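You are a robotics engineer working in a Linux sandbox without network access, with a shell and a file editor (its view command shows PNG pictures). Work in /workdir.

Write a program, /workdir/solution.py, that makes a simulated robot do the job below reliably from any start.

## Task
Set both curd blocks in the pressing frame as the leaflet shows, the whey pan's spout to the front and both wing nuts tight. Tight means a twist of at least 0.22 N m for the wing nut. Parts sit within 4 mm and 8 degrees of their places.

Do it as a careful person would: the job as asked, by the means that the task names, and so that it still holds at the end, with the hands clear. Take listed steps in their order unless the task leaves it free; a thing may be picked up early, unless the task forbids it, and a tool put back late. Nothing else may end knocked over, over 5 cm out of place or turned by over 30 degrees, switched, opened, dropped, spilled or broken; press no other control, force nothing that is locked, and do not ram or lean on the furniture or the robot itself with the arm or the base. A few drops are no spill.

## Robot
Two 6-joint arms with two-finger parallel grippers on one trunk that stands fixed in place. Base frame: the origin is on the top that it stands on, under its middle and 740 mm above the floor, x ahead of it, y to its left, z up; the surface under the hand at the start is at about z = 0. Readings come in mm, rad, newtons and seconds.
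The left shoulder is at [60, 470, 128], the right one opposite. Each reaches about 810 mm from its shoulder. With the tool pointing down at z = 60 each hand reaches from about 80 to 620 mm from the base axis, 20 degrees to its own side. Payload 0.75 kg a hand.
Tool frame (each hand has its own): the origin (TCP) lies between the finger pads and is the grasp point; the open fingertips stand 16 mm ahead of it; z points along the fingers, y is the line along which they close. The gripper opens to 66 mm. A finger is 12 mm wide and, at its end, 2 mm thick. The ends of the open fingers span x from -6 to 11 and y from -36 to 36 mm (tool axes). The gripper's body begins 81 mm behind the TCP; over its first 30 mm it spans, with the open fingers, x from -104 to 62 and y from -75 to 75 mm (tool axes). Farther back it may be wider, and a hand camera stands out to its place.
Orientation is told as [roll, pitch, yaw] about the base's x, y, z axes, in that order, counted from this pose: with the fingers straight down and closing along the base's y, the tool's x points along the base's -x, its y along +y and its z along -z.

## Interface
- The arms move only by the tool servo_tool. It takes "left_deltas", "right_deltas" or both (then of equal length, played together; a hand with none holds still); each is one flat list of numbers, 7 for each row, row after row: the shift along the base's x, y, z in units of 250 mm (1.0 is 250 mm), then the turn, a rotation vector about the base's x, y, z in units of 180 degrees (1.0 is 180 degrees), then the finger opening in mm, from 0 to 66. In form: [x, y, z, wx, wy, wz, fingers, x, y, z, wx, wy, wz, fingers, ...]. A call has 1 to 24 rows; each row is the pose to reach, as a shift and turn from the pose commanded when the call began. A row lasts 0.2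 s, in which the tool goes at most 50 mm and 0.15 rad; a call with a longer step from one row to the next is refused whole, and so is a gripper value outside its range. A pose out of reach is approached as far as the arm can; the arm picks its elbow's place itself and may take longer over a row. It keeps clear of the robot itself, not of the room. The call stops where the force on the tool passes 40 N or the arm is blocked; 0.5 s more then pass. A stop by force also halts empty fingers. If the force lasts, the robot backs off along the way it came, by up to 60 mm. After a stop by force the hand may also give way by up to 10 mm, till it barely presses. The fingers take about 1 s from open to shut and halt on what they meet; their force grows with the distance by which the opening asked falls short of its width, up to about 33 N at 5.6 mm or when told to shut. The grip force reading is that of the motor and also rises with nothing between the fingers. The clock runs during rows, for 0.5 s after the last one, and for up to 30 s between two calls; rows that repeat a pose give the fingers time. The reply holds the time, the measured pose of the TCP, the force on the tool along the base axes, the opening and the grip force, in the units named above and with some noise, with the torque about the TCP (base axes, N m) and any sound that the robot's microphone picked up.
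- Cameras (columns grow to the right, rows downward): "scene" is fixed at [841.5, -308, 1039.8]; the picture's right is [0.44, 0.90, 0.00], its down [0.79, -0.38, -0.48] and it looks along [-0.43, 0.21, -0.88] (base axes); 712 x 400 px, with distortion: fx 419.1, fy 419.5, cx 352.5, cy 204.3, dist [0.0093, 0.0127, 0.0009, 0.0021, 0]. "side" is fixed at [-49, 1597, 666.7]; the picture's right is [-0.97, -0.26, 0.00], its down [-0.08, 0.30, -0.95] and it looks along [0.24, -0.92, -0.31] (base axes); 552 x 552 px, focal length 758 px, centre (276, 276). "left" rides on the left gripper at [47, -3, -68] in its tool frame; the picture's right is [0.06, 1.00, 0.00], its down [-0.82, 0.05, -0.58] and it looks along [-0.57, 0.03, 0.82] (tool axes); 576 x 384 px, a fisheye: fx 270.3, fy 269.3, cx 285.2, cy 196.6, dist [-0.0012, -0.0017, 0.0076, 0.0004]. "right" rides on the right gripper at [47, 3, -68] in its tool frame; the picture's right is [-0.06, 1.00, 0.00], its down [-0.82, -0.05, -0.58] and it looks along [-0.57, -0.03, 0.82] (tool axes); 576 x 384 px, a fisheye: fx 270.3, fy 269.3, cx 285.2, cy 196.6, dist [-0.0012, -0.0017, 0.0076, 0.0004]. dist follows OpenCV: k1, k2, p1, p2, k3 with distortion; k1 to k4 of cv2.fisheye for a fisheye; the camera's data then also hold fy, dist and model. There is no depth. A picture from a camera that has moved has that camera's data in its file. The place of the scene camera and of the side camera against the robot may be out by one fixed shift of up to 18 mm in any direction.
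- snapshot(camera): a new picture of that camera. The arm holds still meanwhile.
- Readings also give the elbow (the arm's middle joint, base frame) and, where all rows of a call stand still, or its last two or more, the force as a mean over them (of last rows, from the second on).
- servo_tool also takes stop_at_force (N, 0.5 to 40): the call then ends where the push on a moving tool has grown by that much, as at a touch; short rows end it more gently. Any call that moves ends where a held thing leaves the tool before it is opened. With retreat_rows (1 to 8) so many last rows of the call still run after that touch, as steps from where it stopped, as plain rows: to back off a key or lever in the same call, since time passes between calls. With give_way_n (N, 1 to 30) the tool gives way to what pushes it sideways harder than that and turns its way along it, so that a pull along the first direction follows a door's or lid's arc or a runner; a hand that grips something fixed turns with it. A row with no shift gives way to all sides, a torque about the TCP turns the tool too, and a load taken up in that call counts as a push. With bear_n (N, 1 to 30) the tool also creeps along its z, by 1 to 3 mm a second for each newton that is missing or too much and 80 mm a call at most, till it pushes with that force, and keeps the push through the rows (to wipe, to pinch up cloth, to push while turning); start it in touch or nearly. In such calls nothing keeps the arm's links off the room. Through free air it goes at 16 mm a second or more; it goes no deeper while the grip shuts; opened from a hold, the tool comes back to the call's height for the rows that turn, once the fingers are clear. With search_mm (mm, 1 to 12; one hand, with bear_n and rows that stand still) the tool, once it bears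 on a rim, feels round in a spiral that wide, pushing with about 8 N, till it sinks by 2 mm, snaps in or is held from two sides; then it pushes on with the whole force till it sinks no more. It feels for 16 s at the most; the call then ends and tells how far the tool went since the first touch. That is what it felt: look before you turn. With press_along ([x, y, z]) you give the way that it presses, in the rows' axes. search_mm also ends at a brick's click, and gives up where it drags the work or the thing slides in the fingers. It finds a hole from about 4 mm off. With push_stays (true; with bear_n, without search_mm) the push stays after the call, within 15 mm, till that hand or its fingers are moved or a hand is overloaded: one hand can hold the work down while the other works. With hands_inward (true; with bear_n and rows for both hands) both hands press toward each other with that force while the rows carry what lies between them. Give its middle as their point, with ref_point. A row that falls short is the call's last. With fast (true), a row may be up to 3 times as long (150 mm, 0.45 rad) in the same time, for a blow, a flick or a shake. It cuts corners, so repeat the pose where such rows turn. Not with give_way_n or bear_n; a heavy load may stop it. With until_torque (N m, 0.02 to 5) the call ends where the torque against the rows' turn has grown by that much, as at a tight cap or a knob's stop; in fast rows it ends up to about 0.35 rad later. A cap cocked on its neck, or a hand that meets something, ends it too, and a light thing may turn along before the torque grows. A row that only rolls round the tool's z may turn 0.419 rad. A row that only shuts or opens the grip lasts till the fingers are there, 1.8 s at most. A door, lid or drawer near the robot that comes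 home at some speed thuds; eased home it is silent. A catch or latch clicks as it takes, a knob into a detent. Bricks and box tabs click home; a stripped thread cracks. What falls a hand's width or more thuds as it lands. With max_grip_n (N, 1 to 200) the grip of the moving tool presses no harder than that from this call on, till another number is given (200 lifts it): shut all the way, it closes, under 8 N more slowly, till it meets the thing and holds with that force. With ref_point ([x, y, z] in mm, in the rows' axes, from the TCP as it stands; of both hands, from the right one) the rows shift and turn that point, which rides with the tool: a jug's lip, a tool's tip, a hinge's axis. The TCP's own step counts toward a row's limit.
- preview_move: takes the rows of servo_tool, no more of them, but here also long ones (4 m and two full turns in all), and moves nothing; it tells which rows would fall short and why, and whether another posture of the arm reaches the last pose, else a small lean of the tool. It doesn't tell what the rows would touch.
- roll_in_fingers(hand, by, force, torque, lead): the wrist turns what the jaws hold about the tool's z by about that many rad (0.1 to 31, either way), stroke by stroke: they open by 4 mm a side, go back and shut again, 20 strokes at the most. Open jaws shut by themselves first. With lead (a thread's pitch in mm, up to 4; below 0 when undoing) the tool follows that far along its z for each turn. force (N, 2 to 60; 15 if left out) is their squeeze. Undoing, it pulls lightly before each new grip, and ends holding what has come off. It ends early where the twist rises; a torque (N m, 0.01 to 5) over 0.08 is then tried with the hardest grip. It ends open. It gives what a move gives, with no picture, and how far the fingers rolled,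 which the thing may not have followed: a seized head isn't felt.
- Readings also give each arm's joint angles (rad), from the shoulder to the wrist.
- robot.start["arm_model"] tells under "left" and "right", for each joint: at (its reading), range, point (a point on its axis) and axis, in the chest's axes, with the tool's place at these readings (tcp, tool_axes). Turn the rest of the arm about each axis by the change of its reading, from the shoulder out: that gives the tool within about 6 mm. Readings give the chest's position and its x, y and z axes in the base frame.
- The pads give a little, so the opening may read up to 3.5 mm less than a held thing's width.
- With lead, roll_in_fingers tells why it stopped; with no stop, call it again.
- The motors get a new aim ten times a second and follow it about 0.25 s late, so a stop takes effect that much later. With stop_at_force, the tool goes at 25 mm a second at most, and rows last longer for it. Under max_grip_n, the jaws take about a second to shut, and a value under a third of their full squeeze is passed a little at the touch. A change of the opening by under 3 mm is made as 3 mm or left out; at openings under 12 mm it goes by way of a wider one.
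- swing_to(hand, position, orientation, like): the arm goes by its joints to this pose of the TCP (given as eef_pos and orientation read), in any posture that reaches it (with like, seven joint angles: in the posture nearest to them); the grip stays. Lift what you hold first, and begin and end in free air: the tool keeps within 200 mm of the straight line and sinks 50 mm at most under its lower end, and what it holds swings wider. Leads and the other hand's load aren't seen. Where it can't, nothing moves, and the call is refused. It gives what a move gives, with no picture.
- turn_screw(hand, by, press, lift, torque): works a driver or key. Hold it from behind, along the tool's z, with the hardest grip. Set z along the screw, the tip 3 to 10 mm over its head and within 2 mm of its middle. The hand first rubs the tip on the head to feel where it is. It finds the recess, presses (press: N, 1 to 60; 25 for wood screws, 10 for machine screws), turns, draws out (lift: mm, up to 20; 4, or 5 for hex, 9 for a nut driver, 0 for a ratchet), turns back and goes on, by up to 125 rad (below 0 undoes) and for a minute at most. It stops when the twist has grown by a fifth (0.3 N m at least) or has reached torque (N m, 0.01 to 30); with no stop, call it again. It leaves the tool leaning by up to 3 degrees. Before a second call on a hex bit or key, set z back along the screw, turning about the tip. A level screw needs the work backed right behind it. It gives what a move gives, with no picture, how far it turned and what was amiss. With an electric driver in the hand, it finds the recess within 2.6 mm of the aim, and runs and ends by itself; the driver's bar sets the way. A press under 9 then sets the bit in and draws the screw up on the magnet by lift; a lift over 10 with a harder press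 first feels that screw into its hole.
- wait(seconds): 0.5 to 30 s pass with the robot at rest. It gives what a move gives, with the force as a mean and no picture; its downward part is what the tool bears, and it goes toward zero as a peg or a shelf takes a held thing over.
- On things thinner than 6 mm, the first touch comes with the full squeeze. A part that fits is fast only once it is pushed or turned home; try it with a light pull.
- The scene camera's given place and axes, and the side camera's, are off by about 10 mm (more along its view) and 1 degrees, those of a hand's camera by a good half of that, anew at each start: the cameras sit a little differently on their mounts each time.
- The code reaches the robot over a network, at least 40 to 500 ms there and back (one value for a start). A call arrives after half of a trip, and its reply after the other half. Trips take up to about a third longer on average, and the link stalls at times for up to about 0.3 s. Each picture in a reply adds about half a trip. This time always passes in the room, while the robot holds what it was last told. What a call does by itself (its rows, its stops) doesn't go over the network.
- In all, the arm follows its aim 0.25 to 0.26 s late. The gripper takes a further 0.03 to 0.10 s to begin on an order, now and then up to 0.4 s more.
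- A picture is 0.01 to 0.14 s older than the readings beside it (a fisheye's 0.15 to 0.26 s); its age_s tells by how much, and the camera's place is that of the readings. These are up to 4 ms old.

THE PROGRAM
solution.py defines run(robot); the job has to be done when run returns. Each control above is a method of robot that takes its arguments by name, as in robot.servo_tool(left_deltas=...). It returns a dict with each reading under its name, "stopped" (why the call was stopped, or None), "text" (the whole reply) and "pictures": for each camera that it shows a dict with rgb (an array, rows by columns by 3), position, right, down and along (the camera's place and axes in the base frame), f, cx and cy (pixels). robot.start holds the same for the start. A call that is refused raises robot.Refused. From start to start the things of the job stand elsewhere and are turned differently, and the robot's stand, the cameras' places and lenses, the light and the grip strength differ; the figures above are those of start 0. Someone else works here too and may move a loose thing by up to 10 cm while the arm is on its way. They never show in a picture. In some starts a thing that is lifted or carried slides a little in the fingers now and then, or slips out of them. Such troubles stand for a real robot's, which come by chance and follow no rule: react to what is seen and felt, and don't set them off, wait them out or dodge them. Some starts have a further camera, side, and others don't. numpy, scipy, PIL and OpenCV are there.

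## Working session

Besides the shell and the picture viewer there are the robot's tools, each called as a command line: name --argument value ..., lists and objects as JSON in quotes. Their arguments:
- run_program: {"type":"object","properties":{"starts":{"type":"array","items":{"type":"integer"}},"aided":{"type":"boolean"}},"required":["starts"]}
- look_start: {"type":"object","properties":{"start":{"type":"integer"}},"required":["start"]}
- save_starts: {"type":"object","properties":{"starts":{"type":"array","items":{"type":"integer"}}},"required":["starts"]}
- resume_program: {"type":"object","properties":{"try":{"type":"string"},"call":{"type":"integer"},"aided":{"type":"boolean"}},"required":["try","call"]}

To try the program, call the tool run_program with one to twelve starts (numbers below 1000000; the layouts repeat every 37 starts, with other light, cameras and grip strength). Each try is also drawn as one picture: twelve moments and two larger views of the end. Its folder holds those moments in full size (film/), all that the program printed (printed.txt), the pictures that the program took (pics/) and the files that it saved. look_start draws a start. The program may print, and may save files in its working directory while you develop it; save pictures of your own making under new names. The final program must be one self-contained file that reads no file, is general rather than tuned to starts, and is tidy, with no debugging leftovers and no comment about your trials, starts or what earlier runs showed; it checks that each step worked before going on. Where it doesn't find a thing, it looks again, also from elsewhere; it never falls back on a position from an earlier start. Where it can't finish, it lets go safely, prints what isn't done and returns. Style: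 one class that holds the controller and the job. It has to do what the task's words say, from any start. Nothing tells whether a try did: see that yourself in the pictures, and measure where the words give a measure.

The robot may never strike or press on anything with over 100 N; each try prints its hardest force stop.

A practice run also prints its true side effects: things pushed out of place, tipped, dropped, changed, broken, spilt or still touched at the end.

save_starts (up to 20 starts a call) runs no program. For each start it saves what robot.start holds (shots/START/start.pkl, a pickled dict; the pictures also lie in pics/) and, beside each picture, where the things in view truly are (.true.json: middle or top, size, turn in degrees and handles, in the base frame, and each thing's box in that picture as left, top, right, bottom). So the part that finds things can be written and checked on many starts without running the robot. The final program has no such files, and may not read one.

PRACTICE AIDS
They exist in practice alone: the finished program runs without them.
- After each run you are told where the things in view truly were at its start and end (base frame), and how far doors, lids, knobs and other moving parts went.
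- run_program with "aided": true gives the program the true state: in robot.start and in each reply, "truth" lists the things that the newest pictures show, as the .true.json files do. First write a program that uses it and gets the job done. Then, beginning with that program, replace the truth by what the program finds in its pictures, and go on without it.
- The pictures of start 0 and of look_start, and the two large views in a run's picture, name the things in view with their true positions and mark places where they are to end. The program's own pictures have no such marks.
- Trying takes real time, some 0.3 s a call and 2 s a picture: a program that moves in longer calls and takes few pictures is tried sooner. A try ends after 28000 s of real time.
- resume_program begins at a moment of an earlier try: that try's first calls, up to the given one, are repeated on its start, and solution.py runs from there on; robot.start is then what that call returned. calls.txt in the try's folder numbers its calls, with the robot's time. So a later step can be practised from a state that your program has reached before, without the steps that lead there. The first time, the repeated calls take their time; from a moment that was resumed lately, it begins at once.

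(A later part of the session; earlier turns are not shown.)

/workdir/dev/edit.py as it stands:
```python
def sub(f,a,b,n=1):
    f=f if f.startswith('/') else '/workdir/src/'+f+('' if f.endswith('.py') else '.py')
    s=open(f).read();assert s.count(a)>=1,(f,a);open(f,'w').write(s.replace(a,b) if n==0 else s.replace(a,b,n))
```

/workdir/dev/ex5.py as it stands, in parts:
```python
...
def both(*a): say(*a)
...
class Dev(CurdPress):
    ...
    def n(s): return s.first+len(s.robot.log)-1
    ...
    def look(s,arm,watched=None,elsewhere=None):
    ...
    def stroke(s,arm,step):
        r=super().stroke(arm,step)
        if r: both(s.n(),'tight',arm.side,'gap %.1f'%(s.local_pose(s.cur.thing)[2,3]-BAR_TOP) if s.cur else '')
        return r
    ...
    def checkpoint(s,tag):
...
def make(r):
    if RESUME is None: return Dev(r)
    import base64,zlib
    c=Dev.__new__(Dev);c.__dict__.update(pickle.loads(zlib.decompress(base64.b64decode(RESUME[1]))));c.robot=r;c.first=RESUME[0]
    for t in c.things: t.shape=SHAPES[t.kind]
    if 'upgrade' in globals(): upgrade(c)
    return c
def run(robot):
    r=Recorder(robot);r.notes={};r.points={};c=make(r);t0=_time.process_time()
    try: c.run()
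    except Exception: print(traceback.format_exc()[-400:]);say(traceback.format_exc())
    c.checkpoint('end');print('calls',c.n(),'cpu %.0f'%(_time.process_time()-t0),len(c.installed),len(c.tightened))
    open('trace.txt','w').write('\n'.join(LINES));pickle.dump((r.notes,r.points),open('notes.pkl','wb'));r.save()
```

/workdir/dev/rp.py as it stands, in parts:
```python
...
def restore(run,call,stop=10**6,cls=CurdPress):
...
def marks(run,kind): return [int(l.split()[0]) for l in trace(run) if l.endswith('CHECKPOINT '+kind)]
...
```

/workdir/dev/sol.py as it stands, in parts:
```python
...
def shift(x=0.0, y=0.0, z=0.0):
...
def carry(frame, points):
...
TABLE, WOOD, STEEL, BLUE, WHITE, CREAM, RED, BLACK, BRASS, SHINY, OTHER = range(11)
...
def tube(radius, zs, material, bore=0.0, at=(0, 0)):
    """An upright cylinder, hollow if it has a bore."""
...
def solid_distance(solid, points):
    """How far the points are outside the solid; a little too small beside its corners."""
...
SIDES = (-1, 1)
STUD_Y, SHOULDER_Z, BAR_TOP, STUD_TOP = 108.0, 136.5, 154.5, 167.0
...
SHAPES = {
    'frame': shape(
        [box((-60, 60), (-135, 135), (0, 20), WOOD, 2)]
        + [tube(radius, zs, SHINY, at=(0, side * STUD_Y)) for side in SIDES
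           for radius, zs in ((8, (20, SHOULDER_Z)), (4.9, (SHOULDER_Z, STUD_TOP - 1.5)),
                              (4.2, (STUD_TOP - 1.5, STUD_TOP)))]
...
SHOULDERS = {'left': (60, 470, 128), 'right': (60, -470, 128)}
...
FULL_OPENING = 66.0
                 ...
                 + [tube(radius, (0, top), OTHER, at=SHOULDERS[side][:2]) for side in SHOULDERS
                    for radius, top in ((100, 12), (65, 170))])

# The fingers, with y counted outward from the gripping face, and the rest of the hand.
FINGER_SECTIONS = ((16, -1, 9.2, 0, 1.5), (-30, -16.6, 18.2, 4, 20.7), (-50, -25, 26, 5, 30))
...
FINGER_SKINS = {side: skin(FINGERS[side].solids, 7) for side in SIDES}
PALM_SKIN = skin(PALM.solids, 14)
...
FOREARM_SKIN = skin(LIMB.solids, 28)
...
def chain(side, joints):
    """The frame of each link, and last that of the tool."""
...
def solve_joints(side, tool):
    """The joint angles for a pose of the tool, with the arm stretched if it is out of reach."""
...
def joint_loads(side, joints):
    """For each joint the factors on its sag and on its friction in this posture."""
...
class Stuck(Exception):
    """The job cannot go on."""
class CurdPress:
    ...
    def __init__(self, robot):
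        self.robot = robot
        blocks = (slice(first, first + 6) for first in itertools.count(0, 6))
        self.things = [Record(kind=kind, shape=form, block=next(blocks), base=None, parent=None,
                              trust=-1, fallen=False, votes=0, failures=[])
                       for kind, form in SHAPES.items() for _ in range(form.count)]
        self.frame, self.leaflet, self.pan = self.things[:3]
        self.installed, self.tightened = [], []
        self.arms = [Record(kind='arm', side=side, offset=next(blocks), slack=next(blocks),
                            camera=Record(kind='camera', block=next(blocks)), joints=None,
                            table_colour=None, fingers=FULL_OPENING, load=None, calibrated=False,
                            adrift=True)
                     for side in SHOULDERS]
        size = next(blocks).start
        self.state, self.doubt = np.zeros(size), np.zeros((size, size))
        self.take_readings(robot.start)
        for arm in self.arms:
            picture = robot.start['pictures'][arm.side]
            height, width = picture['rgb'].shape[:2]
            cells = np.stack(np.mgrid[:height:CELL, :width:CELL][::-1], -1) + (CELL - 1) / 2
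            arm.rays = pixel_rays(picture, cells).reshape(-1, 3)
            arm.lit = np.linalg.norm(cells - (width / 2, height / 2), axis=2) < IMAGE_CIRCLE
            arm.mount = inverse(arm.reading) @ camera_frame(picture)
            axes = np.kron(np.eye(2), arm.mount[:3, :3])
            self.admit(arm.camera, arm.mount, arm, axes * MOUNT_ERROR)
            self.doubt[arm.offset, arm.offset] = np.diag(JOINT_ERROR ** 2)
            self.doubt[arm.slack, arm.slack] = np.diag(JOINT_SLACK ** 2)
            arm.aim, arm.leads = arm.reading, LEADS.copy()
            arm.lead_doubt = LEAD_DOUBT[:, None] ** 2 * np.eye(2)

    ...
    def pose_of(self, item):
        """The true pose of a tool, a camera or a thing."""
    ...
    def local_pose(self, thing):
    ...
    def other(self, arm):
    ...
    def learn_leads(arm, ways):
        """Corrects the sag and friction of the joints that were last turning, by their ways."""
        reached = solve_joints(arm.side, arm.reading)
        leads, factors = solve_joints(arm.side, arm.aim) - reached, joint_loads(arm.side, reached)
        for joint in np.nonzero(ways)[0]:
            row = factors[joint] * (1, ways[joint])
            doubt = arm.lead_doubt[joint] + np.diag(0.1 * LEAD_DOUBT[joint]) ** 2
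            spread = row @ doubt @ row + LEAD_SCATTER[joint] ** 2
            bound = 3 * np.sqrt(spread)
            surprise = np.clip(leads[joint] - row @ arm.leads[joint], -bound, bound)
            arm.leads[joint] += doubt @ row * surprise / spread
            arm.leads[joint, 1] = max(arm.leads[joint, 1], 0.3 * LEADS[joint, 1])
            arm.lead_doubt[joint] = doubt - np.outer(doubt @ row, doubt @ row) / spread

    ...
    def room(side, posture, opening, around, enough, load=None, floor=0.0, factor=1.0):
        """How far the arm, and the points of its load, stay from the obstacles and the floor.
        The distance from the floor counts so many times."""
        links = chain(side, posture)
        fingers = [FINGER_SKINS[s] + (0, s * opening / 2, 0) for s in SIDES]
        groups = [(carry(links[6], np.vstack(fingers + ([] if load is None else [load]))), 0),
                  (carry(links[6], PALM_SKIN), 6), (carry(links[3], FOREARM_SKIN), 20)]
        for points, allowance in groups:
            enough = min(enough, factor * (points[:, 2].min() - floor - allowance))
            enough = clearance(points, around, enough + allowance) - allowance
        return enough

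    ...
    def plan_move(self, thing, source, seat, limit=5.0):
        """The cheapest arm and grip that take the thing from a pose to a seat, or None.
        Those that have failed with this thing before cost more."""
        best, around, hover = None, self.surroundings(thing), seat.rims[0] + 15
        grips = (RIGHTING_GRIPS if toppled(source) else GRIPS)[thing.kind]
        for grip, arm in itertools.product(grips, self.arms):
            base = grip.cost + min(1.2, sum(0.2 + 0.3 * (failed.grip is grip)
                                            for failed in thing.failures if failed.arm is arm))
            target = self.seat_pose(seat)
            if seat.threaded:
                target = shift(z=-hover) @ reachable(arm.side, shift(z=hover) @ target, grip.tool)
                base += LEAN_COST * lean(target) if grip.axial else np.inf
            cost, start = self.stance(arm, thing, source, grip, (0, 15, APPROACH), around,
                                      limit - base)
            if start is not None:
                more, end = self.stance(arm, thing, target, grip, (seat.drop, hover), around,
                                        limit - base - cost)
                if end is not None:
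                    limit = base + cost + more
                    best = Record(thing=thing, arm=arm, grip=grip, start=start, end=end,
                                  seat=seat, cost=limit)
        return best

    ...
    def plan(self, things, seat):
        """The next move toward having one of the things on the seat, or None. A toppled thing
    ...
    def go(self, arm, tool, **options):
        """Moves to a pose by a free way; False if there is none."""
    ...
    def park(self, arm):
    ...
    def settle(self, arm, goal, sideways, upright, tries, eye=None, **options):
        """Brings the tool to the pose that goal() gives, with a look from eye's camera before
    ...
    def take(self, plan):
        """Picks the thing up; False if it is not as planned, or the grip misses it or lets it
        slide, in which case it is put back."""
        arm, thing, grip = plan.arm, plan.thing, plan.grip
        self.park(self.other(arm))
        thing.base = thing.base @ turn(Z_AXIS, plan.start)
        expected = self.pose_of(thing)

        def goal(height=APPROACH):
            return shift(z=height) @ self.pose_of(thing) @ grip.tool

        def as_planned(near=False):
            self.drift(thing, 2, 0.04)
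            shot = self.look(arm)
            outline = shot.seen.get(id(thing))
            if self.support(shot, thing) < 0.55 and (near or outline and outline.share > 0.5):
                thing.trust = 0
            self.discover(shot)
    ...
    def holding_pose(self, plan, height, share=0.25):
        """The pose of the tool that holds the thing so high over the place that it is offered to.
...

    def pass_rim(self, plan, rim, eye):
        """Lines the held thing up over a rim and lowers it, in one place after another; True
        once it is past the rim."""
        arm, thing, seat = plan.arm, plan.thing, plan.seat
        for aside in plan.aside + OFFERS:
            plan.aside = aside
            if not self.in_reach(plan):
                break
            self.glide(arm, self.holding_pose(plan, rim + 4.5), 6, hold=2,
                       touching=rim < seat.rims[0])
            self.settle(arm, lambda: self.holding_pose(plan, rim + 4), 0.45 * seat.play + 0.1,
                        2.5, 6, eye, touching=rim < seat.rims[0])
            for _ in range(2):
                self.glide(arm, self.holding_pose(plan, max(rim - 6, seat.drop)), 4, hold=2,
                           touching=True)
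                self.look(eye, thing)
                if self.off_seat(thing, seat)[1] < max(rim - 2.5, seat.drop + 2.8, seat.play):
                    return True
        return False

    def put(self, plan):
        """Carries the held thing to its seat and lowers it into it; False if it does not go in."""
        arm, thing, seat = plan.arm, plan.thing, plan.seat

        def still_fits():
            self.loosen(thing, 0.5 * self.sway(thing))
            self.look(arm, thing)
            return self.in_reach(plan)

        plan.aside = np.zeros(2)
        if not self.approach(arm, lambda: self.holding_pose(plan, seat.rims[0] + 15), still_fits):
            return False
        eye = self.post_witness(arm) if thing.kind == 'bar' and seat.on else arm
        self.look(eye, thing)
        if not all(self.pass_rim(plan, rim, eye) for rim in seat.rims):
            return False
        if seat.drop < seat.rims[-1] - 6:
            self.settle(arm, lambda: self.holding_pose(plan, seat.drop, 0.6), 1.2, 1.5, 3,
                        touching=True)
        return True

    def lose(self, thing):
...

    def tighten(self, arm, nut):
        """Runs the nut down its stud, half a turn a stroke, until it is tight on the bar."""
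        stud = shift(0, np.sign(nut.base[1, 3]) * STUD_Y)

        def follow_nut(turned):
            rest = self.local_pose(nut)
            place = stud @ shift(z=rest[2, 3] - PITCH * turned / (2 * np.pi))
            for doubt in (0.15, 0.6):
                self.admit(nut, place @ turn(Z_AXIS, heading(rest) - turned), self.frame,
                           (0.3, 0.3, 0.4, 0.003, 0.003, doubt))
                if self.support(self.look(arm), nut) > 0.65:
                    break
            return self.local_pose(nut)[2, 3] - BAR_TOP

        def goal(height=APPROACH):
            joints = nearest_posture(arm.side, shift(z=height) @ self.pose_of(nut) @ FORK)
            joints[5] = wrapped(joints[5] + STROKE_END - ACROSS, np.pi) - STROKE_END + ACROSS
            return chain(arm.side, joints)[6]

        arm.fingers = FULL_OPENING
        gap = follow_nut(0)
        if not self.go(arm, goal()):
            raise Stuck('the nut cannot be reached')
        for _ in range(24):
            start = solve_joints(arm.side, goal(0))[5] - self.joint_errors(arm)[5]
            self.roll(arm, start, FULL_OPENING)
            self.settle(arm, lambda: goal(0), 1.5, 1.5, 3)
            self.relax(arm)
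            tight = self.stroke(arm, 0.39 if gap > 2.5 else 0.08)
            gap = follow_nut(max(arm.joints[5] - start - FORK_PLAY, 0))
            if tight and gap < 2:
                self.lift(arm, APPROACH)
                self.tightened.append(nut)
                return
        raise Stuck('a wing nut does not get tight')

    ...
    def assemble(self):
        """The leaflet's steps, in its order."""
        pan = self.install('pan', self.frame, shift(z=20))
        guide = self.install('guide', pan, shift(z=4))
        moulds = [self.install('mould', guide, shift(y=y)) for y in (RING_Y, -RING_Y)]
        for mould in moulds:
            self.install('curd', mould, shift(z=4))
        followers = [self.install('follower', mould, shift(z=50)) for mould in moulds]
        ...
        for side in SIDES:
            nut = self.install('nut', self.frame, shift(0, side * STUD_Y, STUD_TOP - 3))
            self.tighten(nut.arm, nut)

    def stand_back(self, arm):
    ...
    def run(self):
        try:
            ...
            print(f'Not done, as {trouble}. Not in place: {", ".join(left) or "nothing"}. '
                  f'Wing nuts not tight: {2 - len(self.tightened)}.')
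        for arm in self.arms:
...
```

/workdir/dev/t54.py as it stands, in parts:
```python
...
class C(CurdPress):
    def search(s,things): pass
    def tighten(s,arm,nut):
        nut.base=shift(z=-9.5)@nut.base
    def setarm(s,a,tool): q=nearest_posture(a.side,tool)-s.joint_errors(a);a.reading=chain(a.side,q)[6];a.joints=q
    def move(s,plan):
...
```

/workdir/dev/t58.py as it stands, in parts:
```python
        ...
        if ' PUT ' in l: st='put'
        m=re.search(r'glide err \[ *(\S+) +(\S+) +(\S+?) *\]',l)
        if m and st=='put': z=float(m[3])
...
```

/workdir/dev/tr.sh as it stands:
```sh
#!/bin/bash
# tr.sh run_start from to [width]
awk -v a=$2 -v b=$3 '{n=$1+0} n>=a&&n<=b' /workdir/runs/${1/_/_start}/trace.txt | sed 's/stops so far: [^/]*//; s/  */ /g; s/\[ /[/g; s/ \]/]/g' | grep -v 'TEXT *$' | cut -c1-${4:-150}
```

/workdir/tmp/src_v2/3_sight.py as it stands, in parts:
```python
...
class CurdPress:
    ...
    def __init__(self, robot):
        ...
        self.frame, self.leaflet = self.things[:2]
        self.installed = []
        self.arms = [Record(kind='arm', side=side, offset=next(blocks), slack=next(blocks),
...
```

```bash
cd /workdir/dev; f() { ./tr.sh $1 $2 $3 150 | sed 's/inhand/h/; s/look . bar sup/L/; s/glide err/g/' | cut -d'|' -f1 | awk '/ g /{g=$3" "$4" "$5; next} {print $0, " <- ", g; g=""}' | cut -c1-130; }; f 031_73 432 556
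```

```text
 432 L 1.00 rel [134.3 288. -105.6] lean 0.6 yaw 1.0 h [-0.3 -0. 0.8] [-0.1 0.3 0.2]   <-  
432 PUT [-25.4 19.4 -6.3 7.]  <-  
 434 L 1.00 rel [1.3 2.4 91.3] lean 0.6 yaw -0.1 h [-0.1 -0. 0.7] [-0.1 0.4 0.1]   <-  
 437 L 0.92 rel [-1.9 0.7 47.9] lean 0.3 yaw -0.3 h [0.8 -0.1 1.3] [-0. 0.2 0.2]   <-  
 439 L 0.86 rel [-0.7 0.2 36.1] lean 0.2 yaw -0.2 h [0.8 -0.1 1.3] [-0. 0.2 0.2]   <-  [-0.5 0.2 1.2]
 441 L 0.83 rel [0.7 -0.2 35.2] lean 0.3 yaw 0.0 h [0.9 -0.1 1.3] [-0.1 0.2 0.2]   <-  [0.5 -0.2 0.6]
 443 L 0.86 rel [0.5 0.2 33.4] lean 0.3 yaw -0.1 h [0.9 -0.1 1.3] [-0. 0.2 0.2]   <-  [0.6 0.2 -1.2]
 445 L 0.85 rel [-1. 1.7 33.] lean 0.6 yaw -0.1 h [0.8 -0.1 1.3] [-0. 0.2 0.2]   <-  [-0.9 1.6 -1.5]
 447 L 0.86 rel [0.1 0.6 36.] lean 0.3 yaw -0.2 h [0.8 -0.1 1.3] [-0. 0.2 0.2]   <-  [0. 0.6 1.5]
 449 L 0.83 rel [0.5 0.4 34.2] lean 0.2 yaw 0.1 h [0.8 -0.1 1.3] [-0. 0.2 0.2]   <-  [0.4 0.4 -0.3]
 451 L 0.85 rel [0.2 0.8 33.3] lean 0.3 yaw -0.0 h [0.8 -0.1 1.3] [-0. 0.2 0.2]   <-  [0.2 0.7 -1.2]
 453 L 0.81 rel [-0.1 0.3 24.8] lean 0.2 yaw -0.2 h [0.7 -0.1 1.3] [-0. 0.2 0.1]   <-  [0.1 0.1 0.6]
 455 L 0.83 rel [-0.2 0.4 19.5] lean 0.4 yaw -0.3 h [0.7 -0. 1.3] [-0. 0.2 0.]   <-  [-0.1 0.3 -4.2]
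 457 L 0.84 rel [-0.8 1. 21.4] lean 0.4 yaw -0.0 h [0.6 -0. 1.4] [-0. 0.2 0.]   <-  [-0.7 0.9 -1.7]
 459 L 0.87 rel [-0.6 0.4 22.6] lean 0.2 yaw -0.2 h [0.6 -0. 1.4] [-0.1 0.2 -0.]   <-  [-0.7 0.4 -0.5]
 461 L 0.88 rel [-1.1 0.6 22.7] lean 0.3 yaw -0.2 h [0.5 -0. 1.4] [-0.1 0.2 -0.1]   <-  [-1.1 0.6 -0.3]
 463 L 0.89 rel [-0.6 0.6 22.4] lean 0.2 yaw -0.1 h [0.4 -0. 1.3] [-0.1 0.2 -0.1]   <-  [-0.6 0.5 -0.6]
 465 L 0.89 rel [-0.5 -0.1 22.3] lean 0.2 yaw -0.1 h [0.4 0. 1.3] [-0.1 0.2 -0.1]   <-  [-0.6 -0.1 -0.7]
 467 L 0.86 rel [-0.4 -0.2 22.1] lean 0.3 yaw -0.3 h [0.4 0. 1.3] [-0.1 0.2 -0.1]   <-  [-0.4 -0.3 -0.9]
 469 L 0.81 rel [-0.2 -0.5 19.5] lean 0.4 yaw -0.4 h [0.3 0.1 1.4] [-0. 0.3 -0.2]   <-  [-0.3 -0.6 6.4]
 471 L 0.81 rel [-0.5 -0.5 19.6] lean 0.4 yaw -0.3 h [0.3 0.1 1.4] [-0. 0.3 -0.2]   <-  [-0.5 -0.4 6.4]
 473 L 0.84 rel [-0.3 0.5 22.1] lean 0.6 yaw -0.3 h [0.2 0.1 1.4] [-0. 0.3 -0.2]   <-  [-0.1 0.5 -1.5]
 475 L 0.87 rel [-0.5 -0.2 23.1] lean 0.5 yaw -0.3 h [0.2 0.1 1.4] [-0. 0.3 -0.2]   <-  [-0.5 -0.3 0.1]
 477 L 0.88 rel [-0.6 -0.3 23.1] lean 0.3 yaw -0.2 h [0.2 0.1 1.4] [-0. 0.3 -0.2]   <-  [-0.7 -0.3 0.2]
 479 L 0.86 rel [-0.6 0.2 23.6] lean 0.3 yaw -0.2 h [0.2 0.1 1.4] [-0. 0.3 -0.2]   <-  [-0.6 0.2 0.7]
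 481 L 0.84 rel [-0.6 -0. 23.9] lean 0.3 yaw -0.2 h [0.2 0.1 1.4] [-0. 0.3 -0.2]   <-  [-0.7 -0. 1.]
 483 L 0.88 rel [-0.7 -0.2 23.4] lean 0.2 yaw -0.2 h [0.2 0.1 1.4] [0. 0.3 -0.2]   <-  [-0.7 -0.2 0.4]
 485 L 0.79 rel [-0.8 -0.5 20.1] lean 0.1 yaw -0.1 h [0.2 0.1 1.3] [0. 0.3 -0.2]   <-  [-0.9 -0.4 -3.]
 487 L 0.77 rel [-0.7 -0.6 19.6] lean 0.5 yaw -0.3 h [0.1 0.1 1.3] [0. 0.3 -0.2]   <-  [-0.5 -0.6 6.7]
 489 L 0.79 rel [-0.7 -0.5 19.6] lean 0.5 yaw -0.4 h [0.1 0.1 1.4] [0. 0.3 -0.2]   <-  [-0.6 -0.5 6.6]
 491 L 0.81 rel [-0.7 1.2 21.5] lean 0.5 yaw -0.4 h [0.1 0.1 1.4] [0. 0.3 -0.3]   <-  [-1.5 1. -2.]
 493 L 0.89 rel [-0.3 0.2 22.4] lean 0.3 yaw -0.5 h [0. 0.1 1.4] [0. 0.3 -0.3]   <-  [-1.1 0.2 -0.6]
 495 L 0.87 rel [-0.3 -0.2 22.2] lean 0.4 yaw -0.4 h [-0. 0.1 1.4] [0. 0.3 -0.3]   <-  [-1.1 -0.2 -0.8]
 497 L 0.86 rel [-0.7 0.4 21.7] lean 0.2 yaw -0.4 h [-0. 0.1 1.4] [0. 0.3 -0.3]   <-  [-1.4 0.4 -1.2]
 499 L 0.84 rel [-0.5 -0.3 21.6] lean 0.2 yaw -0.4 h [-0. 0.1 1.4] [0. 0.3 -0.3]   <-  [-1.3 -0.3 -1.4]
 501 L 0.84 rel [-0.3 -0.4 24.] lean 0.3 yaw -0.6 h [-0.1 0.2 1.4] [0. 0.3 -0.3]   <-  [-1.2 -0.6 1.]
 503 L 0.80 rel [-0.6 -0.3 24.5] lean 0.3 yaw -0.5 h [-0.1 0.2 1.4] [0. 0.3 -0.4]   <-  [-1.4 -0.4 1.6]
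 505 L 0.81 rel [-0.3 -0.3 19.6] lean 0.5 yaw -0.5 h [-0.1 0.2 1.4] [0. 0.3 -0.4]   <-  [-1. -0.3 6.5]
 507 L 0.80 rel [-0.4 -0.3 19.5] lean 0.6 yaw -0.6 h [-0.2 0.2 1.4] [0. 0.3 -0.4]   <-  [-1.1 -0.3 6.4]
 509 L 0.82 rel [-0.9 1.1 20.9] lean 0.4 yaw -0.2 h [-0.2 0.3 1.4] [0. 0.3 -0.4]   <-  [-0.3 1. -2.8]
 511 L 0.82 rel [-1. 0.8 21.2] lean 0.4 yaw -0.3 h [-0.3 0.3 1.4] [0. 0.3 -0.4]   <-  [-0.3 0.8 -1.8]
 513 L 0.87 rel [-0.8 -0.1 22.4] lean 0.2 yaw -0.1 h [-0.2 0.3 1.4] [0. 0.3 -0.4]   <-  [0. -0.2 -0.5]
 515 L 0.81 rel [0.1 -0.7 18.4] lean 0.9 yaw -0.1 h [-0.3 0.3 1.4] [0. 0.3 -0.4]   <-  [0.5 -0.2 5.]
 517 L 0.85 rel [-0.9 0.8 12.4] lean 2.3 yaw -0.3 h [0.1 0.6 0.7] [-0.1 -2. -0.7]   <-  [-0.5 1. 0.1]
 519 L 0.88 rel [-1.2 1.4 22.5] lean 0.1 yaw -0.3 h [0.1 0.1 1.] [0.1 -2.1 -0.8]   <-  [-0.7 0.4 -1.5]
 521 L 0.86 rel [-1.3 1.2 22.5] lean 0.1 yaw -0.3 h [0.1 0. 1.] [0.2 -2.1 -0.8]   <-  [-1.1 0.4 -0.5]
 523 L 0.83 rel [-0.5 0.7 22.8] lean 0.1 yaw -0.2 h [0.1 0.1 1.] [0.2 -2.1 -0.7]   <-  [-0.6 -0. -0.2]
 525 L 0.84 rel [-0.2 1.4 21.9] lean 0.5 yaw -0.3 h [0.1 -0. 1.] [0.2 -2.1 -0.7]   <-  [-0. 0.5 -1.]
 527 L 0.88 rel [-0.7 0.5 23.] lean 0.4 yaw -0.0 h [0.1 -0.1 1.] [0.3 -2.1 -0.7]   <-  [-0.7 -0.4 0.]
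 529 L 0.85 rel [-0.9 0.8 23.5] lean 0.3 yaw -0.0 h [0.1 -0.2 1.1] [0.3 -2.1 -0.7]   <-  [-0.9 -0. 0.5]
 531 L 0.88 rel [-1.2 1.2 22.8] lean 0.4 yaw -0.2 h [0.1 -0.3 1.1] [0.3 -2.1 -0.8]   <-  [-1.2 0.3 -0.3]
 533 L 0.81 rel [-0.6 -0.2 16.8] lean 1.9 yaw -0.6 h [0.1 -0.4 0.9] [0.5 -3.7 -1.]   <-  [-0.5 -0.8 3.9]
 535 L 0.64 rel [-0.9 -0.3 17.5] lean 1.2 yaw -0.3 h [0. -0.6 0.9] [0.5 -4. -1.]   <-  [-1.2 -0.3 3.5]
 537 L 0.79 rel [-0.3 -1.1 21.9] lean 0.3 yaw -0.1 h [0.3 -0.7 0.7] [0.6 -4.3 -1.]   <-  [-0.8 0.2 -1.8]
 539 L 0.84 rel [0.1 0.2 20.6] lean 0.1 yaw -0.1 h [0.6 -0.7 0.5] [0.5 -4.4 -1.]   <-  [-0.1 0.9 -2.]
 541 L 0.78 rel [-0.2 0.2 20.] lean 0.0 yaw -0.0 h [0.8 -0.8 0.5] [0.5 -4.5 -1.]   <-  [-0.2 0.9 -2.9]
 543 L 0.78 rel [-0.3 -0.2 19.6] lean 0.1 yaw 0.1 h [0.9 -0.9 0.5] [0.5 -4.5 -0.9]   <-  [-0.3 0.6 -3.4]
 545 L 0.89 rel [-0.2 0.5 22.2] lean 0.3 yaw 0.3 h [0.9 -0.9 0.4] [0.4 -4.6 -0.9]   <-  [-0.5 1.3 -1.]
 547 L 0.81 rel [-0.8 0.9 21.5] lean 0.5 yaw -0.1 h [1.1 -0.9 0.4] [0.4 -4.6 -0.9]   <-  [-1. 1.4 -1.3]
 549 L 0.85 rel [0. -0.9 22.3] lean 0.1 yaw -0.1 h [1.2 -1.1 0.4] [0.5 -4.7 -0.9]   <-  [0. -0.2 -0.7]
 551 L 0.88 rel [0.3 -0. 13.7] lean 0.2 yaw 0.0 h [1.2 -1. 0.4] [0.5 -4.7 -1.]   <-  [-0.1 0.8 0.5]
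 554 fingers 51 -> 51.2 F [-1.4 1.4 0.3]  <-  [0.3 0.2 0.5]
 556 L 0.97 rel [0.6 -0.7 0.1] lean 0.1 yaw 0.0   <-  [-0.6 1. -1.9]
556 CHECKPOINT nut  <-  
556 TAKE nut right tilt 0 cost 0.1 lean 0 to 0 [232.7 -317.2 -0.1]  <-  
```

```bash
cd /workdir/dev; export OPENBLAS_NUM_THREADS=1; cat > t61.py <<'E'
# how far the observed leads lie outside the band of sag +- friction, over whole runs (old code replay)
from rp import *
import multiprocessing as mp
class C(CurdPress):
    def follow(s,arm,postures,hold=1,touching=False,**k):
        L=arm.leads.copy();r=super().follow(arm,postures,hold,touching,**k)
        if not r and not touching:
            q=solve_joints(arm.side,arm.reading);sag,fr=(joint_loads(arm.side,q)*L).T
            s.ex.append((s.robot.i,arm.side[0],(np.abs(solve_joints(arm.side,arm.aim)-q-sag)-fr)*1e3,q[2]))
        return r
    def install(s,kind,*a):
        s.k+=1
        return s.installed[s.k-1] if s.k<=len(s.installed) else super().install(kind,*a)
def one(run):
    c=restore(run,marks(run,'pan')[0],cls=C);c.ex=[];c.k=0
    try: c.assemble()
    except Exception as e: pass
    E=np.array([e[2] for e in c.ex])
    return '%s n %d last %d p99 %s | '%(run,len(E),c.robot.i,np.percentile(E,99,axis=0).round())+' '.join('%d%s j%d %.0f(%.2f)'%(i,s,x.argmax(),x.max(),q) for i,s,x,q in c.ex if x.max()>13)
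if __name__=='__main__':
    with mp.Pool(2) as P:
        for l in P.imap(one,sys.argv[1:]): print(l,flush=True)
E
time python t61.py 031_71 031_73 031_37 031_42 031_47 031_72
```

```text
031_71 n 257 last 831 p99 [ 5. 11. 32.  6. 20.  8.] | 380l j2 15(0.65) 393l j2 18(0.69) 599l j2 19(0.58) 601l j2 28(0.60) 603l j2 34(0.60) 605l j2 34(0.60) 607l j2 19(0.59) 609l j2 31(0.60) 611l j2 36(0.60) 613l j2 19(0.59) 615l j2 21(0.59) 671l j2 14(0.56) 675l j2 23(0.56) 685l j2 21(0.58) 714l j1 14(0.55)
031_73 n 248 last 846 p99 [ 6. 13. 25.  7. 16. 10.] | 230r j2 25(0.99) 275r j2 14(0.93) 326r j2 28(0.82) 377l j2 13(0.58) 406l j4 21(0.54) 408l j2 24(0.72) 697r j2 14(1.55) 711l j2 26(0.81) 724l j2 20(0.60) 775l j2 21(0.55) 786l j2 41(0.52)
031_37 n 200 last 667 p99 [ 5.  8. 13.  8. 10.  9.] | 39l j2 14(0.57) 55l j2 20(0.61) 74l j2 13(0.57)
031_42 n 222 last 715 p99 [ 4.  7. 12.  8. 12.  9.] | 85r j3 14(2.01) 439r j2 13(0.75) 579l j2 15(0.63)
031_47 n 231 last 740 p99 [ 7. 10. 20.  7. 15.  9.] | 39l j2 13(0.57) 63l j2 27(0.63) 80l j2 15(0.86) 135r j2 17(1.07) 193r j2 20(0.58) 269r j2 21(0.91) 312r j2 15(1.01) 316l j5 14(1.94) 325l j2 14(0.73) 352l j2 15(0.76) 354l j4 14(0.91) 356l j2 17(0.94) 358l j4 20(0.94) 360l j4 15(0.95) 362l j2 13(0.95) 393l j2 13(0.85) 456r j2 14(1.16) 705l j2 17(0.96)
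031_72 n 204 last 689 p99 [ 5.  9. 15.  7. 15.  8.] | 51l j2 18(0.57) 63l j1 19(0.55) 160r j2 13(1.00) 548l j2 14(0.93) 550l j2 15(0.98) 555l j4 22(0.60) 557l j4 15(0.91) 637l j4 16(0.92)
real	4m27.611s
user	8m0.961s
sys	0m2.537s
```

```bash
cd /workdir/dev; export OPENBLAS_NUM_THREADS=1; python - <<'E'
from edit import sub
sub('4_motion','''        """Corrects the sag and friction of the joints that were last turning, by their ways."""
        reached = solve_joints(arm.side, arm.reading)
        leads, factors = solve_joints(arm.side, arm.aim) - reached, joint_loads(arm.side, reached)
''','''        """Corrects the sag and friction of the joints that were last turning, by their ways.
        A lead far beyond them shows that the motors are not aimed as believed."""
        reached = solve_joints(arm.side, arm.reading)
        leads, factors = solve_joints(arm.side, arm.aim) - reached, joint_loads(arm.side, reached)
        sag, friction = (factors * arm.leads).T
        arm.adrift = np.any(np.abs(leads - sag) > friction + 0.018)
''')
sub('2_models','''                    for radius, top in ((100, 12), (65, 170))])
''','''                    for radius, top in ((100, 12), (65, 170))])
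NO_GO = {side: tube(90, (0, 190), OTHER, at=SHOULDERS[side][:2]) for side in SHOULDERS}
''')
sub('5_plan','''        """How far the arm, and the points of its load, stay from the obstacles and the floor.
        The distance from the floor counts so many times."""
        links = chain(side, posture)
        fingers = [FINGER_SKINS[s] + (0, s * opening / 2, 0) for s in SIDES]
        groups = [(carry(links[6], np.vstack(fingers + ([] if load is None else [load]))), 0),
                  (carry(links[6], PALM_SKIN), 6), (carry(links[3], FOREARM_SKIN), 20)]
''','''        """How far the arm, and the points of its load, stay from the obstacles, the floor and the
        zone round its own foot. The distance from the floor counts so many times."""
        links = chain(side, posture)
        fingers = [FINGER_SKINS[s] + (0, s * opening / 2, 0) for s in SIDES]
        palm = carry(links[6], PALM_SKIN)
        groups = [(carry(links[6], np.vstack(fingers + ([] if load is None else [load]))), 0),
                  (palm, 6), (carry(links[3], FOREARM_SKIN), 20)]
        enough = min(enough, solid_distance(NO_GO[side], palm).min())
''')
sub('5_plan','''            base = grip.cost + min(1.2, sum(0.2 + 0.3 * (failed.grip is grip)
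                                            for failed in thing.failures if failed.arm is arm))
''','''            failed = [plan.grip is grip for plan in thing.failures if plan.arm is arm]
            base = grip.cost + min(0.2 * len(failed), 0.8) + 0.4 * sum(failed)
''')
sub('6_skills','''    def pass_rim(self, plan, rim, eye):
        """Lines the held thing up over a rim and lowers it, in one place after another; True
        once it is past the rim."""
''','''    def sinks_home(self, plan):
        """Lowers the held thing the rest of its way; False if something holds it up."""
        def goal():
            return self.holding_pose(plan, plan.seat.drop, 0.6)

        if plan.seat.drop < plan.seat.rims[-1] - 6:
            self.settle(plan.arm, goal, 1.2, 1.5, 3, touching=True)
        return self.pose_of(plan.arm)[2, 3] - goal()[2, 3] < 5

    def pass_rim(self, plan, rim, eye):
        """Lines the held thing up over a rim and lowers it, in one place after another; True
        once it is past the rim, and after the last rim all the way down."""
''')
sub('6_skills','''seat.drop + 2.8, seat.play):
                    return True
        return False
''','''seat.drop + 2.8, seat.play):
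                    if rim > seat.rims[-1] or self.sinks_home(plan):
                        return True
                    self.look(eye, thing)
                    break
        return False
''')
sub('6_skills','''        if not all(self.pass_rim(plan, rim, eye) for rim in seat.rims):
            return False
        if seat.drop < seat.rims[-1] - 6:
            self.settle(arm, lambda: self.holding_pose(plan, seat.drop, 0.6), 1.2, 1.5, 3,
                        touching=True)
        return True
''','''        return all(self.pass_rim(plan, rim, eye) for rim in seat.rims)
''')
sub('7_nuts','''    def tighten(self, arm, nut):
        """Runs the nut down its stud, half a turn a stroke, until it is tight on the bar."""
        stud = shift(0, np.sign(nut.base[1, 3]) * STUD_Y)
''','''    def tighten(self, nut):
        """Runs the nut down its stud, half a turn a stroke, until it is tight on the bar."""
        arm, stud = nut.arm, shift(0, np.sign(nut.base[1, 3]) * STUD_Y)
''')
sub('7_nuts','''        arm.fingers = FULL_OPENING
        gap = follow_nut(0)
        if not self.go(arm, goal()):
            raise Stuck('the nut cannot be reached')
''','''        self.park(self.other(arm))
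        arm.fingers, nut.tight = FULL_OPENING, False
        if not any(self.go(arm, goal(), hold=2) for _ in range(3)):
            raise Stuck('a wing nut cannot be reached')
        gap = follow_nut(0)
''')
sub('7_nuts','''                self.tightened.append(nut)
''','''                nut.tight = True
''')
sub('8_job','''        """The leaflet's steps, in its order."""''','''        """The leaflet's steps, in its order. The first nut is gone over again at the end, as the
        second may have drawn the bar down."""''')
sub('8_job','''            nut = self.install('nut', self.frame, shift(0, side * STUD_Y, STUD_TOP - 3))
            self.tighten(nut.arm, nut)
''','''            self.tighten(self.install('nut', self.frame, shift(0, side * STUD_Y, STUD_TOP - 3)))
        self.tighten(self.installed[-2])
''')
sub('8_job','''f'Wing nuts not tight: {2 - len(self.tightened)}.')''','''f'Wing nuts not tight: {2 - sum(thing.tight for thing in self.things)}.')''')
sub('3_sight',"trust=-1, fallen=False, votes=0, failures=[])","trust=-1, fallen=False, tight=False, votes=0, failures=[])")
sub('3_sight',"self.installed, self.tightened = [], []","self.installed = []")
sub('/workdir/dev/ex5.py','''    def tighten(s,arm,nut):
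        if getattr(nut,'tight',0): return
        s.checkpoint('tighten');r=super().tighten(arm,nut);nut.tight=1;return r''','''    def tighten(s,nut):
        if nut.tight and not all(t.tight for t in s.things if t.kind=='nut'): return
        s.checkpoint('tighten');s.cur=None;s.nut=nut;return super().tighten(nut)
    def sinks_home(s,plan):
        r=super().sinks_home(plan)
        if not r: both(s.n(),'held up',plan.thing.kind)
        return r''')
sub('/workdir/dev/ex5.py',"'gap %.1f'%(s.local_pose(s.cur.thing)[2,3]-BAR_TOP) if s.cur else '')","'gap %.1f'%(s.local_pose(s.nut)[2,3]-BAR_TOP))")
sub('/workdir/dev/ex5.py',"s.checkpoint('tighten');s.cur=None;s.nut=nut;","s.checkpoint('tighten');s.nut=nut;s.cur=Record(thing=nut,arm=nut.arm,seat=Record(on=s.frame,place=shift(0,np.sign(nut.base[1,3])*STUD_Y,STUD_TOP-3)));")
sub('/workdir/dev/ex5.py',"len(c.tightened))","sum(t.tight for t in c.things))")
sub('/workdir/dev/ex5.py',"    for t in c.things: t.shape=SHAPES[t.kind]","    for t in c.things: t.shape=SHAPES[t.kind];t.tight=bool(getattr(t,'tight',0))")
sub('/workdir/dev/t54.py','''    def tighten(s,arm,nut):
        nut.base=shift(z=-9.5)@nut.base''','''    def tighten(s,nut):
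        nut.base[2,3]=BAR_TOP''')
E
python build.py; grep -n tightened ../src/*; sed -n 14,24p t54.py | cut -c1-200 >/dev/null; time python t54.py 0 0 | cut -c1-200
```

```text
0 [370, -40] 8s: ~nuR0(0.0)
1 [370, -40] 7s: ~nuR0(0.0)
2 [370, -40] 9s: ~nuR0(0.1)
3 [370, 60] 18s: ~cuR0(0.1) cuR32(2.7) ~nuR8(0.2)
4 [370, 60] 10s: ~cuR0(0.0) ~nuR0(0.0)
5 [370, 60] 12s: ~cuR0(0.0) spR48(3.0)
6 [370, -40] 8s: ~nuR0(0.0)
7 [370, -40] 9s: panL16(2.2) baL32(2.9) ~nuR0(0.1)
8 [370, 60] 10s: ~cuR0(0.0) ~nuR0(0.1)
9 [270, -90] 8s: ~nuR0(0.2)
10 [370, -40] 8s: ~nuR0(0.6)w
11 [320, 10] 6s: 
12 [370, -40] 8s: ~nuR0(0.1)
13 [370, -40] 8s: ~nuR0(0.1)
14 [370, -40] 8s: ~panL24(2.3) ~nuR0(0.1)
15 [370, 60] 10s: ~cuR0(0.1) ~nuR0(0.2)
16 [370, -40] 8s: panL16(2.4) ~nuR0(0.1)
17 [370, 60] 10s: ~guL24(1.3) ~cuR0(0.0)
18 [320, 10] 7s: ~nuR0(0.1)
19 [370, 10] 7s: ~nuR0(0.1)
20 [370, 60] 13s: ~cuR0(0.0) ~nuR0(0.1)
21 [320, -90] 7s: ~guL0(0.1) ~nuR0(0.0)
22 [320, -40] 8s: ~nuR24(1.7)
23 [370, -40] 8s: ~nuR0(0.1)
24 [370, -40] 9s: panL16(2.2) ~nuR0(0.0)
25 [220, 10] 8s: ~nuR8(0.2)
26 [320, -90] 8s: ~panL0(0.1) ~nuR8(0.3)
27 [370, -40] 8s: ~nuR0(0.1)
28 [320, 10] 7s: ~nuR8(0.1)
29 [320, 10] 7s: ~nuR8(0.2)
30 [370, 60] 8s: ~cuR0(0.1) ~nuR0(0.0)
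31 [370, -90] 14s: ~cfoR0(0.0) ~cmoR8(0.1) ~panL0(0.1) ~guL0(0.1) ~nuR32(1.7) nuL0(3.1)lean1.1
32 [370, -40] 9s: ~nuL32(2.2)w
33 [370, 60] 9s: ~cuR0(0.0) ~nuR0(0.0)
34 [370, -90] 10s: ~panL0(0.1) ~guL0(0.0) ~baL8(0.6) ~nuR0(0.2) nuL0(3.8)lean2.6
35 [370, -40] 8s: panL16(2.4) ~nuR0(0.1)
36 [370, -90] 12s: ~cfoR0(0.0) ~cmoR8(0.1) ~guL0(0.1) ~nuR0(0.0) nuL0(3.7)lean2.8
real	2m50.135s
user	5m21.173s
sys	0m0.176s
```

```bash
cd /workdir/dev; python build.py rec ex5 @031_start68:606; grep -n "def make" -A8 ex5.py | head -12
```

```text
82:def make(r):
83-    if RESUME is None: return Dev(r)
84-    import base64,zlib
85-    c=Dev.__new__(Dev);c.__dict__.update(pickle.loads(zlib.decompress(base64.b64decode(RESUME[1]))));c.robot=r;c.first=RESUME[0]
86-    for t in c.things: t.shape=SHAPES[t.kind];t.tight=bool(getattr(t,'tight',0))
87-    if 'upgrade' in globals(): upgrade(c)
88-    return c
89-def run(robot):
90-    r=Recorder(robot);r.notes={};r.points={};c=make(r);t0=_time.process_time()
```

resume_program --try "031_start68" --call 606

```text
start 68: the program ran to its end; ended at 1197 s after 57 calls; force stops 0; side effects: none; picture: runs/032_start68/film.png
truly, at the start (base frame, mm): whey pan middle [286.0, 198.0, 9.0], turned -72.0 degrees; mould guide middle [433.0, 140.0, 15.0], turned -94.0 degrees; baby mould middle [462.0, -94.0, 33.0], turned -22.0 degrees; curd block middle [470.0, -309.0, 23.0], turned -97.0 degrees; mould follower middle [167.0, -211.0, 18.0], turned 103.0 degrees; press spring middle [356.0, -511.0, 20.0], turned 31.0 degrees; spring pad middle [408.0, 290.0, 9.0], turned -77.0 degrees; baby mould middle [586.0, -415.0, 33.0], turned -166.0 degrees; curd block middle [380.0, -409.0, 23.0], turned -108.0 degrees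; mould follower middle [257.0, -118.0, 18.0], turned -106.0 degrees; press spring middle [285.0, -425.0, 20.0], turned -101.0 degrees; spring pad middle [52.0, 80.0, 9.0], turned -154.0 degrees; pressing bar middle [536.0, 185.0, 9.0], turned -83.0 degrees; wing nut middle [336.0, -327.0, 13.0], turned -72.0 degrees; wing nut middle [183.0, -427.0, 13.0], turned -58.0 degrees; leaflet middle [688.0, -64.0, 133.0], turned -91.0 degrees
truly, at the end (base frame, mm): whey pan middle [354.0, -89.0, 29.0], turned -90.0 degrees; mould guide middle [371.0, -88.0, 39.0], turned -89.0 degrees; baby mould middle [371.0, -137.0, 57.0], turned -6.0 degrees; curd block middle [372.0, -135.0, 51.0], turned -78.0 degrees; mould follower middle [370.0, -41.0, 92.0], turned 89.0 degrees; press spring middle [370.0, -136.0, 106.0], turned 79.0 degrees; spring pad middle [369.0, -39.0, 127.0], turned -77.0 degrees; baby mould middle [370.0, -41.0, 57.0], turned -119.0 degrees; curd block middle [370.0, -42.0, 51.0], turned -62.0 degrees; mould follower middle [370.0, -137.0, 92.0], turned -120.0 degrees; press spring middle [370.0, -39.0, 106.0], turned -56.0 degrees; spring pad middle [370.0, -136.0, 127.0], turned -168.0 degrees; pressing bar middle [370.0, -91.0, 146.0], turned -90.0 degrees; wing nut middle [370.0, -198.0, 167.0], turned -177.0 degrees; wing nut middle [183.0, -427.0, 13.0], turned -58.0 degrees
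Not done, as the nut does not go into its seat. Not in place: nut. Wing nuts not tight: 1.
calls 663 cpu 19 14 1
```

```bash
cd /workdir/dev; ./tr.sh 032_68 0 999 230 | head -60
```

```text
606 CHECKPOINT nut
606 TAKE nut right tilt 32 cost 1.7 relay lean 0 to 0 [179.7 -424.1 -0.]
 608 look r nut sup 0.85 rel [-21. -364.3 -0.] lean 0.0 yaw 32.4 | fr80 pa50 gu100 mo100 nu85
609 TEXT right hand out of reach, approached as far as the arm can: row 8 (row 8: the arm would meet the robot's body; short by 7.0 mm and 0.0 rad)
609 take failed nut
609 TAKE nut right tilt 40 cost 2.2 relay lean 0 to 0 [179. -424.3 -0.]
 612 look r nut sup 0.93 rel [-21. -364.3 -0.] lean 0.0 yaw 32.2 | fr84 pa59 gu89 nu93
613 TEXT right hand out of reach, approached as far as the arm can: row 7 (row 7: the arm would meet the robot's body; short by 7.0 mm and 0.0 rad)
613 take failed nut
613 TAKE nut right tilt 32 cost 2.6 relay lean 0 to 0 [179. -424.3 -0.]
 616 look r nut sup 0.90 rel [-21. -364.3 -0.] lean 0.0 yaw 32.0 | fr76 pa49 gu90 nu90
617 TEXT right hand out of reach, approached as far as the arm can: row 8 (row 8: the arm would meet the robot's body; short by 3.0 mm and 0.0 rad)
617 take failed nut
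617 TAKE nut right tilt 40 cost 3.1 relay lean 0 to 0 [179. -424.3 -0.]
 620 look r nut sup 0.92 rel [-20.9 -364.3 -0.1] lean 0.0 yaw 32.3 | fr85 nu92
621 TEXT right hand out of reach, approached as far as the arm can: row 3 (row 3: the arm would meet the robot's body; short by 10.0 mm and 0.0 rad)
621 take failed nut
621 TAKE nut right tilt 32 cost 3.4 relay lean 0 to 0 [179.1 -424.3 -0.1]
 624 look r nut sup 0.91 rel [-20.9 -364.3 -0.1] lean 0.1 yaw 32.8 | fr74 pa56 gu86 mo100 nu91
625 TEXT right hand out of reach, approached as far as the arm can: row 10 (row 10: the arm would meet the robot's body; short by 15.0 mm and 0.0 rad)
625 take failed nut
625 TAKE nut right tilt 24 cost 3.4 relay lean 0 to 0 [179.1 -424.3 -0.1]
 628 look r nut sup 0.88 rel [-20.7 -364.5 -0.1] lean 0.1 yaw 32.1 | fr85 pa79 nu88
629 TEXT right hand out of reach, approached as far as the arm can: row 6 (row 6: the arm would meet the robot's body; short by 4.0 mm and 0.0 rad)
629 take failed nut
629 TAKE nut right tilt 40 cost 3.6 relay lean 0 to 0 [179.3 -424.5 -0.1]
 632 look r nut sup 0.91 rel [-21.1 -364.3 -0.1] lean 0.1 yaw 32.3 | fr82 pa54 gu91 nu91
633 TEXT right hand out of reach, approached as far as the arm can: row 7 (row 7: the arm would meet the robot's body; short by 6.0 mm and 0.0 rad)
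633 take failed nut
633 TAKE nut right tilt 32 cost 3.8 relay lean 0 to 0 [178.9 -424.3 -0.1]
 636 look r nut sup 0.86 rel [-20.8 -364.3 -0.1] lean 0.1 yaw 32.1 | fr78 pa62 gu85 mo100 nu86
636 refound nut [179.2 -424.3 -0.1] -> [179.2 -424.3 -0.] lean 0
636 take failed nut
636 TAKE nut right tilt 40 cost 4.0 relay lean 0 to 0 [179.2 -424.3 -0.]
 638 look r nut sup 0.90 rel [-20.8 -364.2 -0.] lean 0.0 yaw 32.2 | fr84 nu90
639 TEXT right hand out of reach, approached as far as the arm can: row 2 (row 2: the arm would meet the robot's body; short by 4.0 mm and 0.0 rad)
639 take failed nut
639 TAKE nut right tilt 40 cost 4.0 relay lean 0 to 0 [179.2 -424.2 -0.]
 642 look r nut sup 0.90 rel [-20.9 -363.9 -0.] lean 0.0 yaw 32.0 | fr84 pa64 gu100 nu90
643 TEXT right hand out of reach, approached as far as the arm can: row 7 (row 7: the arm would meet the robot's body; short by 12.0 mm and 0.0 rad)
643 take failed nut
643 TAKE nut right tilt 32 cost 4.2 relay lean 0 to 0 [179.1 -423.9 -0.]
 646 look r nut sup 0.91 rel [-20.7 -364.4 -0.] lean 0.1 yaw 32.3 | fr81 pa73 nu91
647 TEXT right hand out of reach, approached as far as the arm can: row 7 (row 7: the arm would meet the robot's body; short by 13.0 mm and 0.0 rad)
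647 take failed nut
647 TAKE nut right tilt 48 cost 4.3 relay lean 0 to 0 [179.3 -424.4 -0.]
 651 look r nut sup 0.00 rel [-20.7 -364.4 -0.] lean 0.1 yaw 32.3 | fr100 pa88
652 TEXT right hand out of reach, approached as far as the arm can: row 5 (row 5: the arm would meet the robot's body; short by 9.0 mm and 0.0 rad)
652 take failed nut
652 TAKE nut right tilt 40 cost 4.3 relay lean 0 to 0 [179.3 -424.4 -0.]
 655 look r nut sup 0.00 rel [-20.7 -364.4 -0.] lean 0.1 yaw 32.3 | fr84 pa85
656 TEXT right hand out of reach, approached as far as the arm can: row 7 (row 7: the arm would meet the robot's body; short by 7.0 mm and 0.0 rad)
656 take failed nut
656 TAKE nut right tilt 40 cost 4.4 relay lean 0 to 0 [179.3 -424.4 -0.]
 660 look r nut sup 0.90 rel [-20.9 -363.9 -0.] lean 0.1 yaw 32.0 | fr85 pa63 gu100 nu90
661 TEXT right hand out of reach, approached as far as the arm can: row 7 (row 7: the arm would meet the robot's body; short by 12.0 mm and 0.0 rad)
661 take failed nut
663 CHECKPOINT end
```

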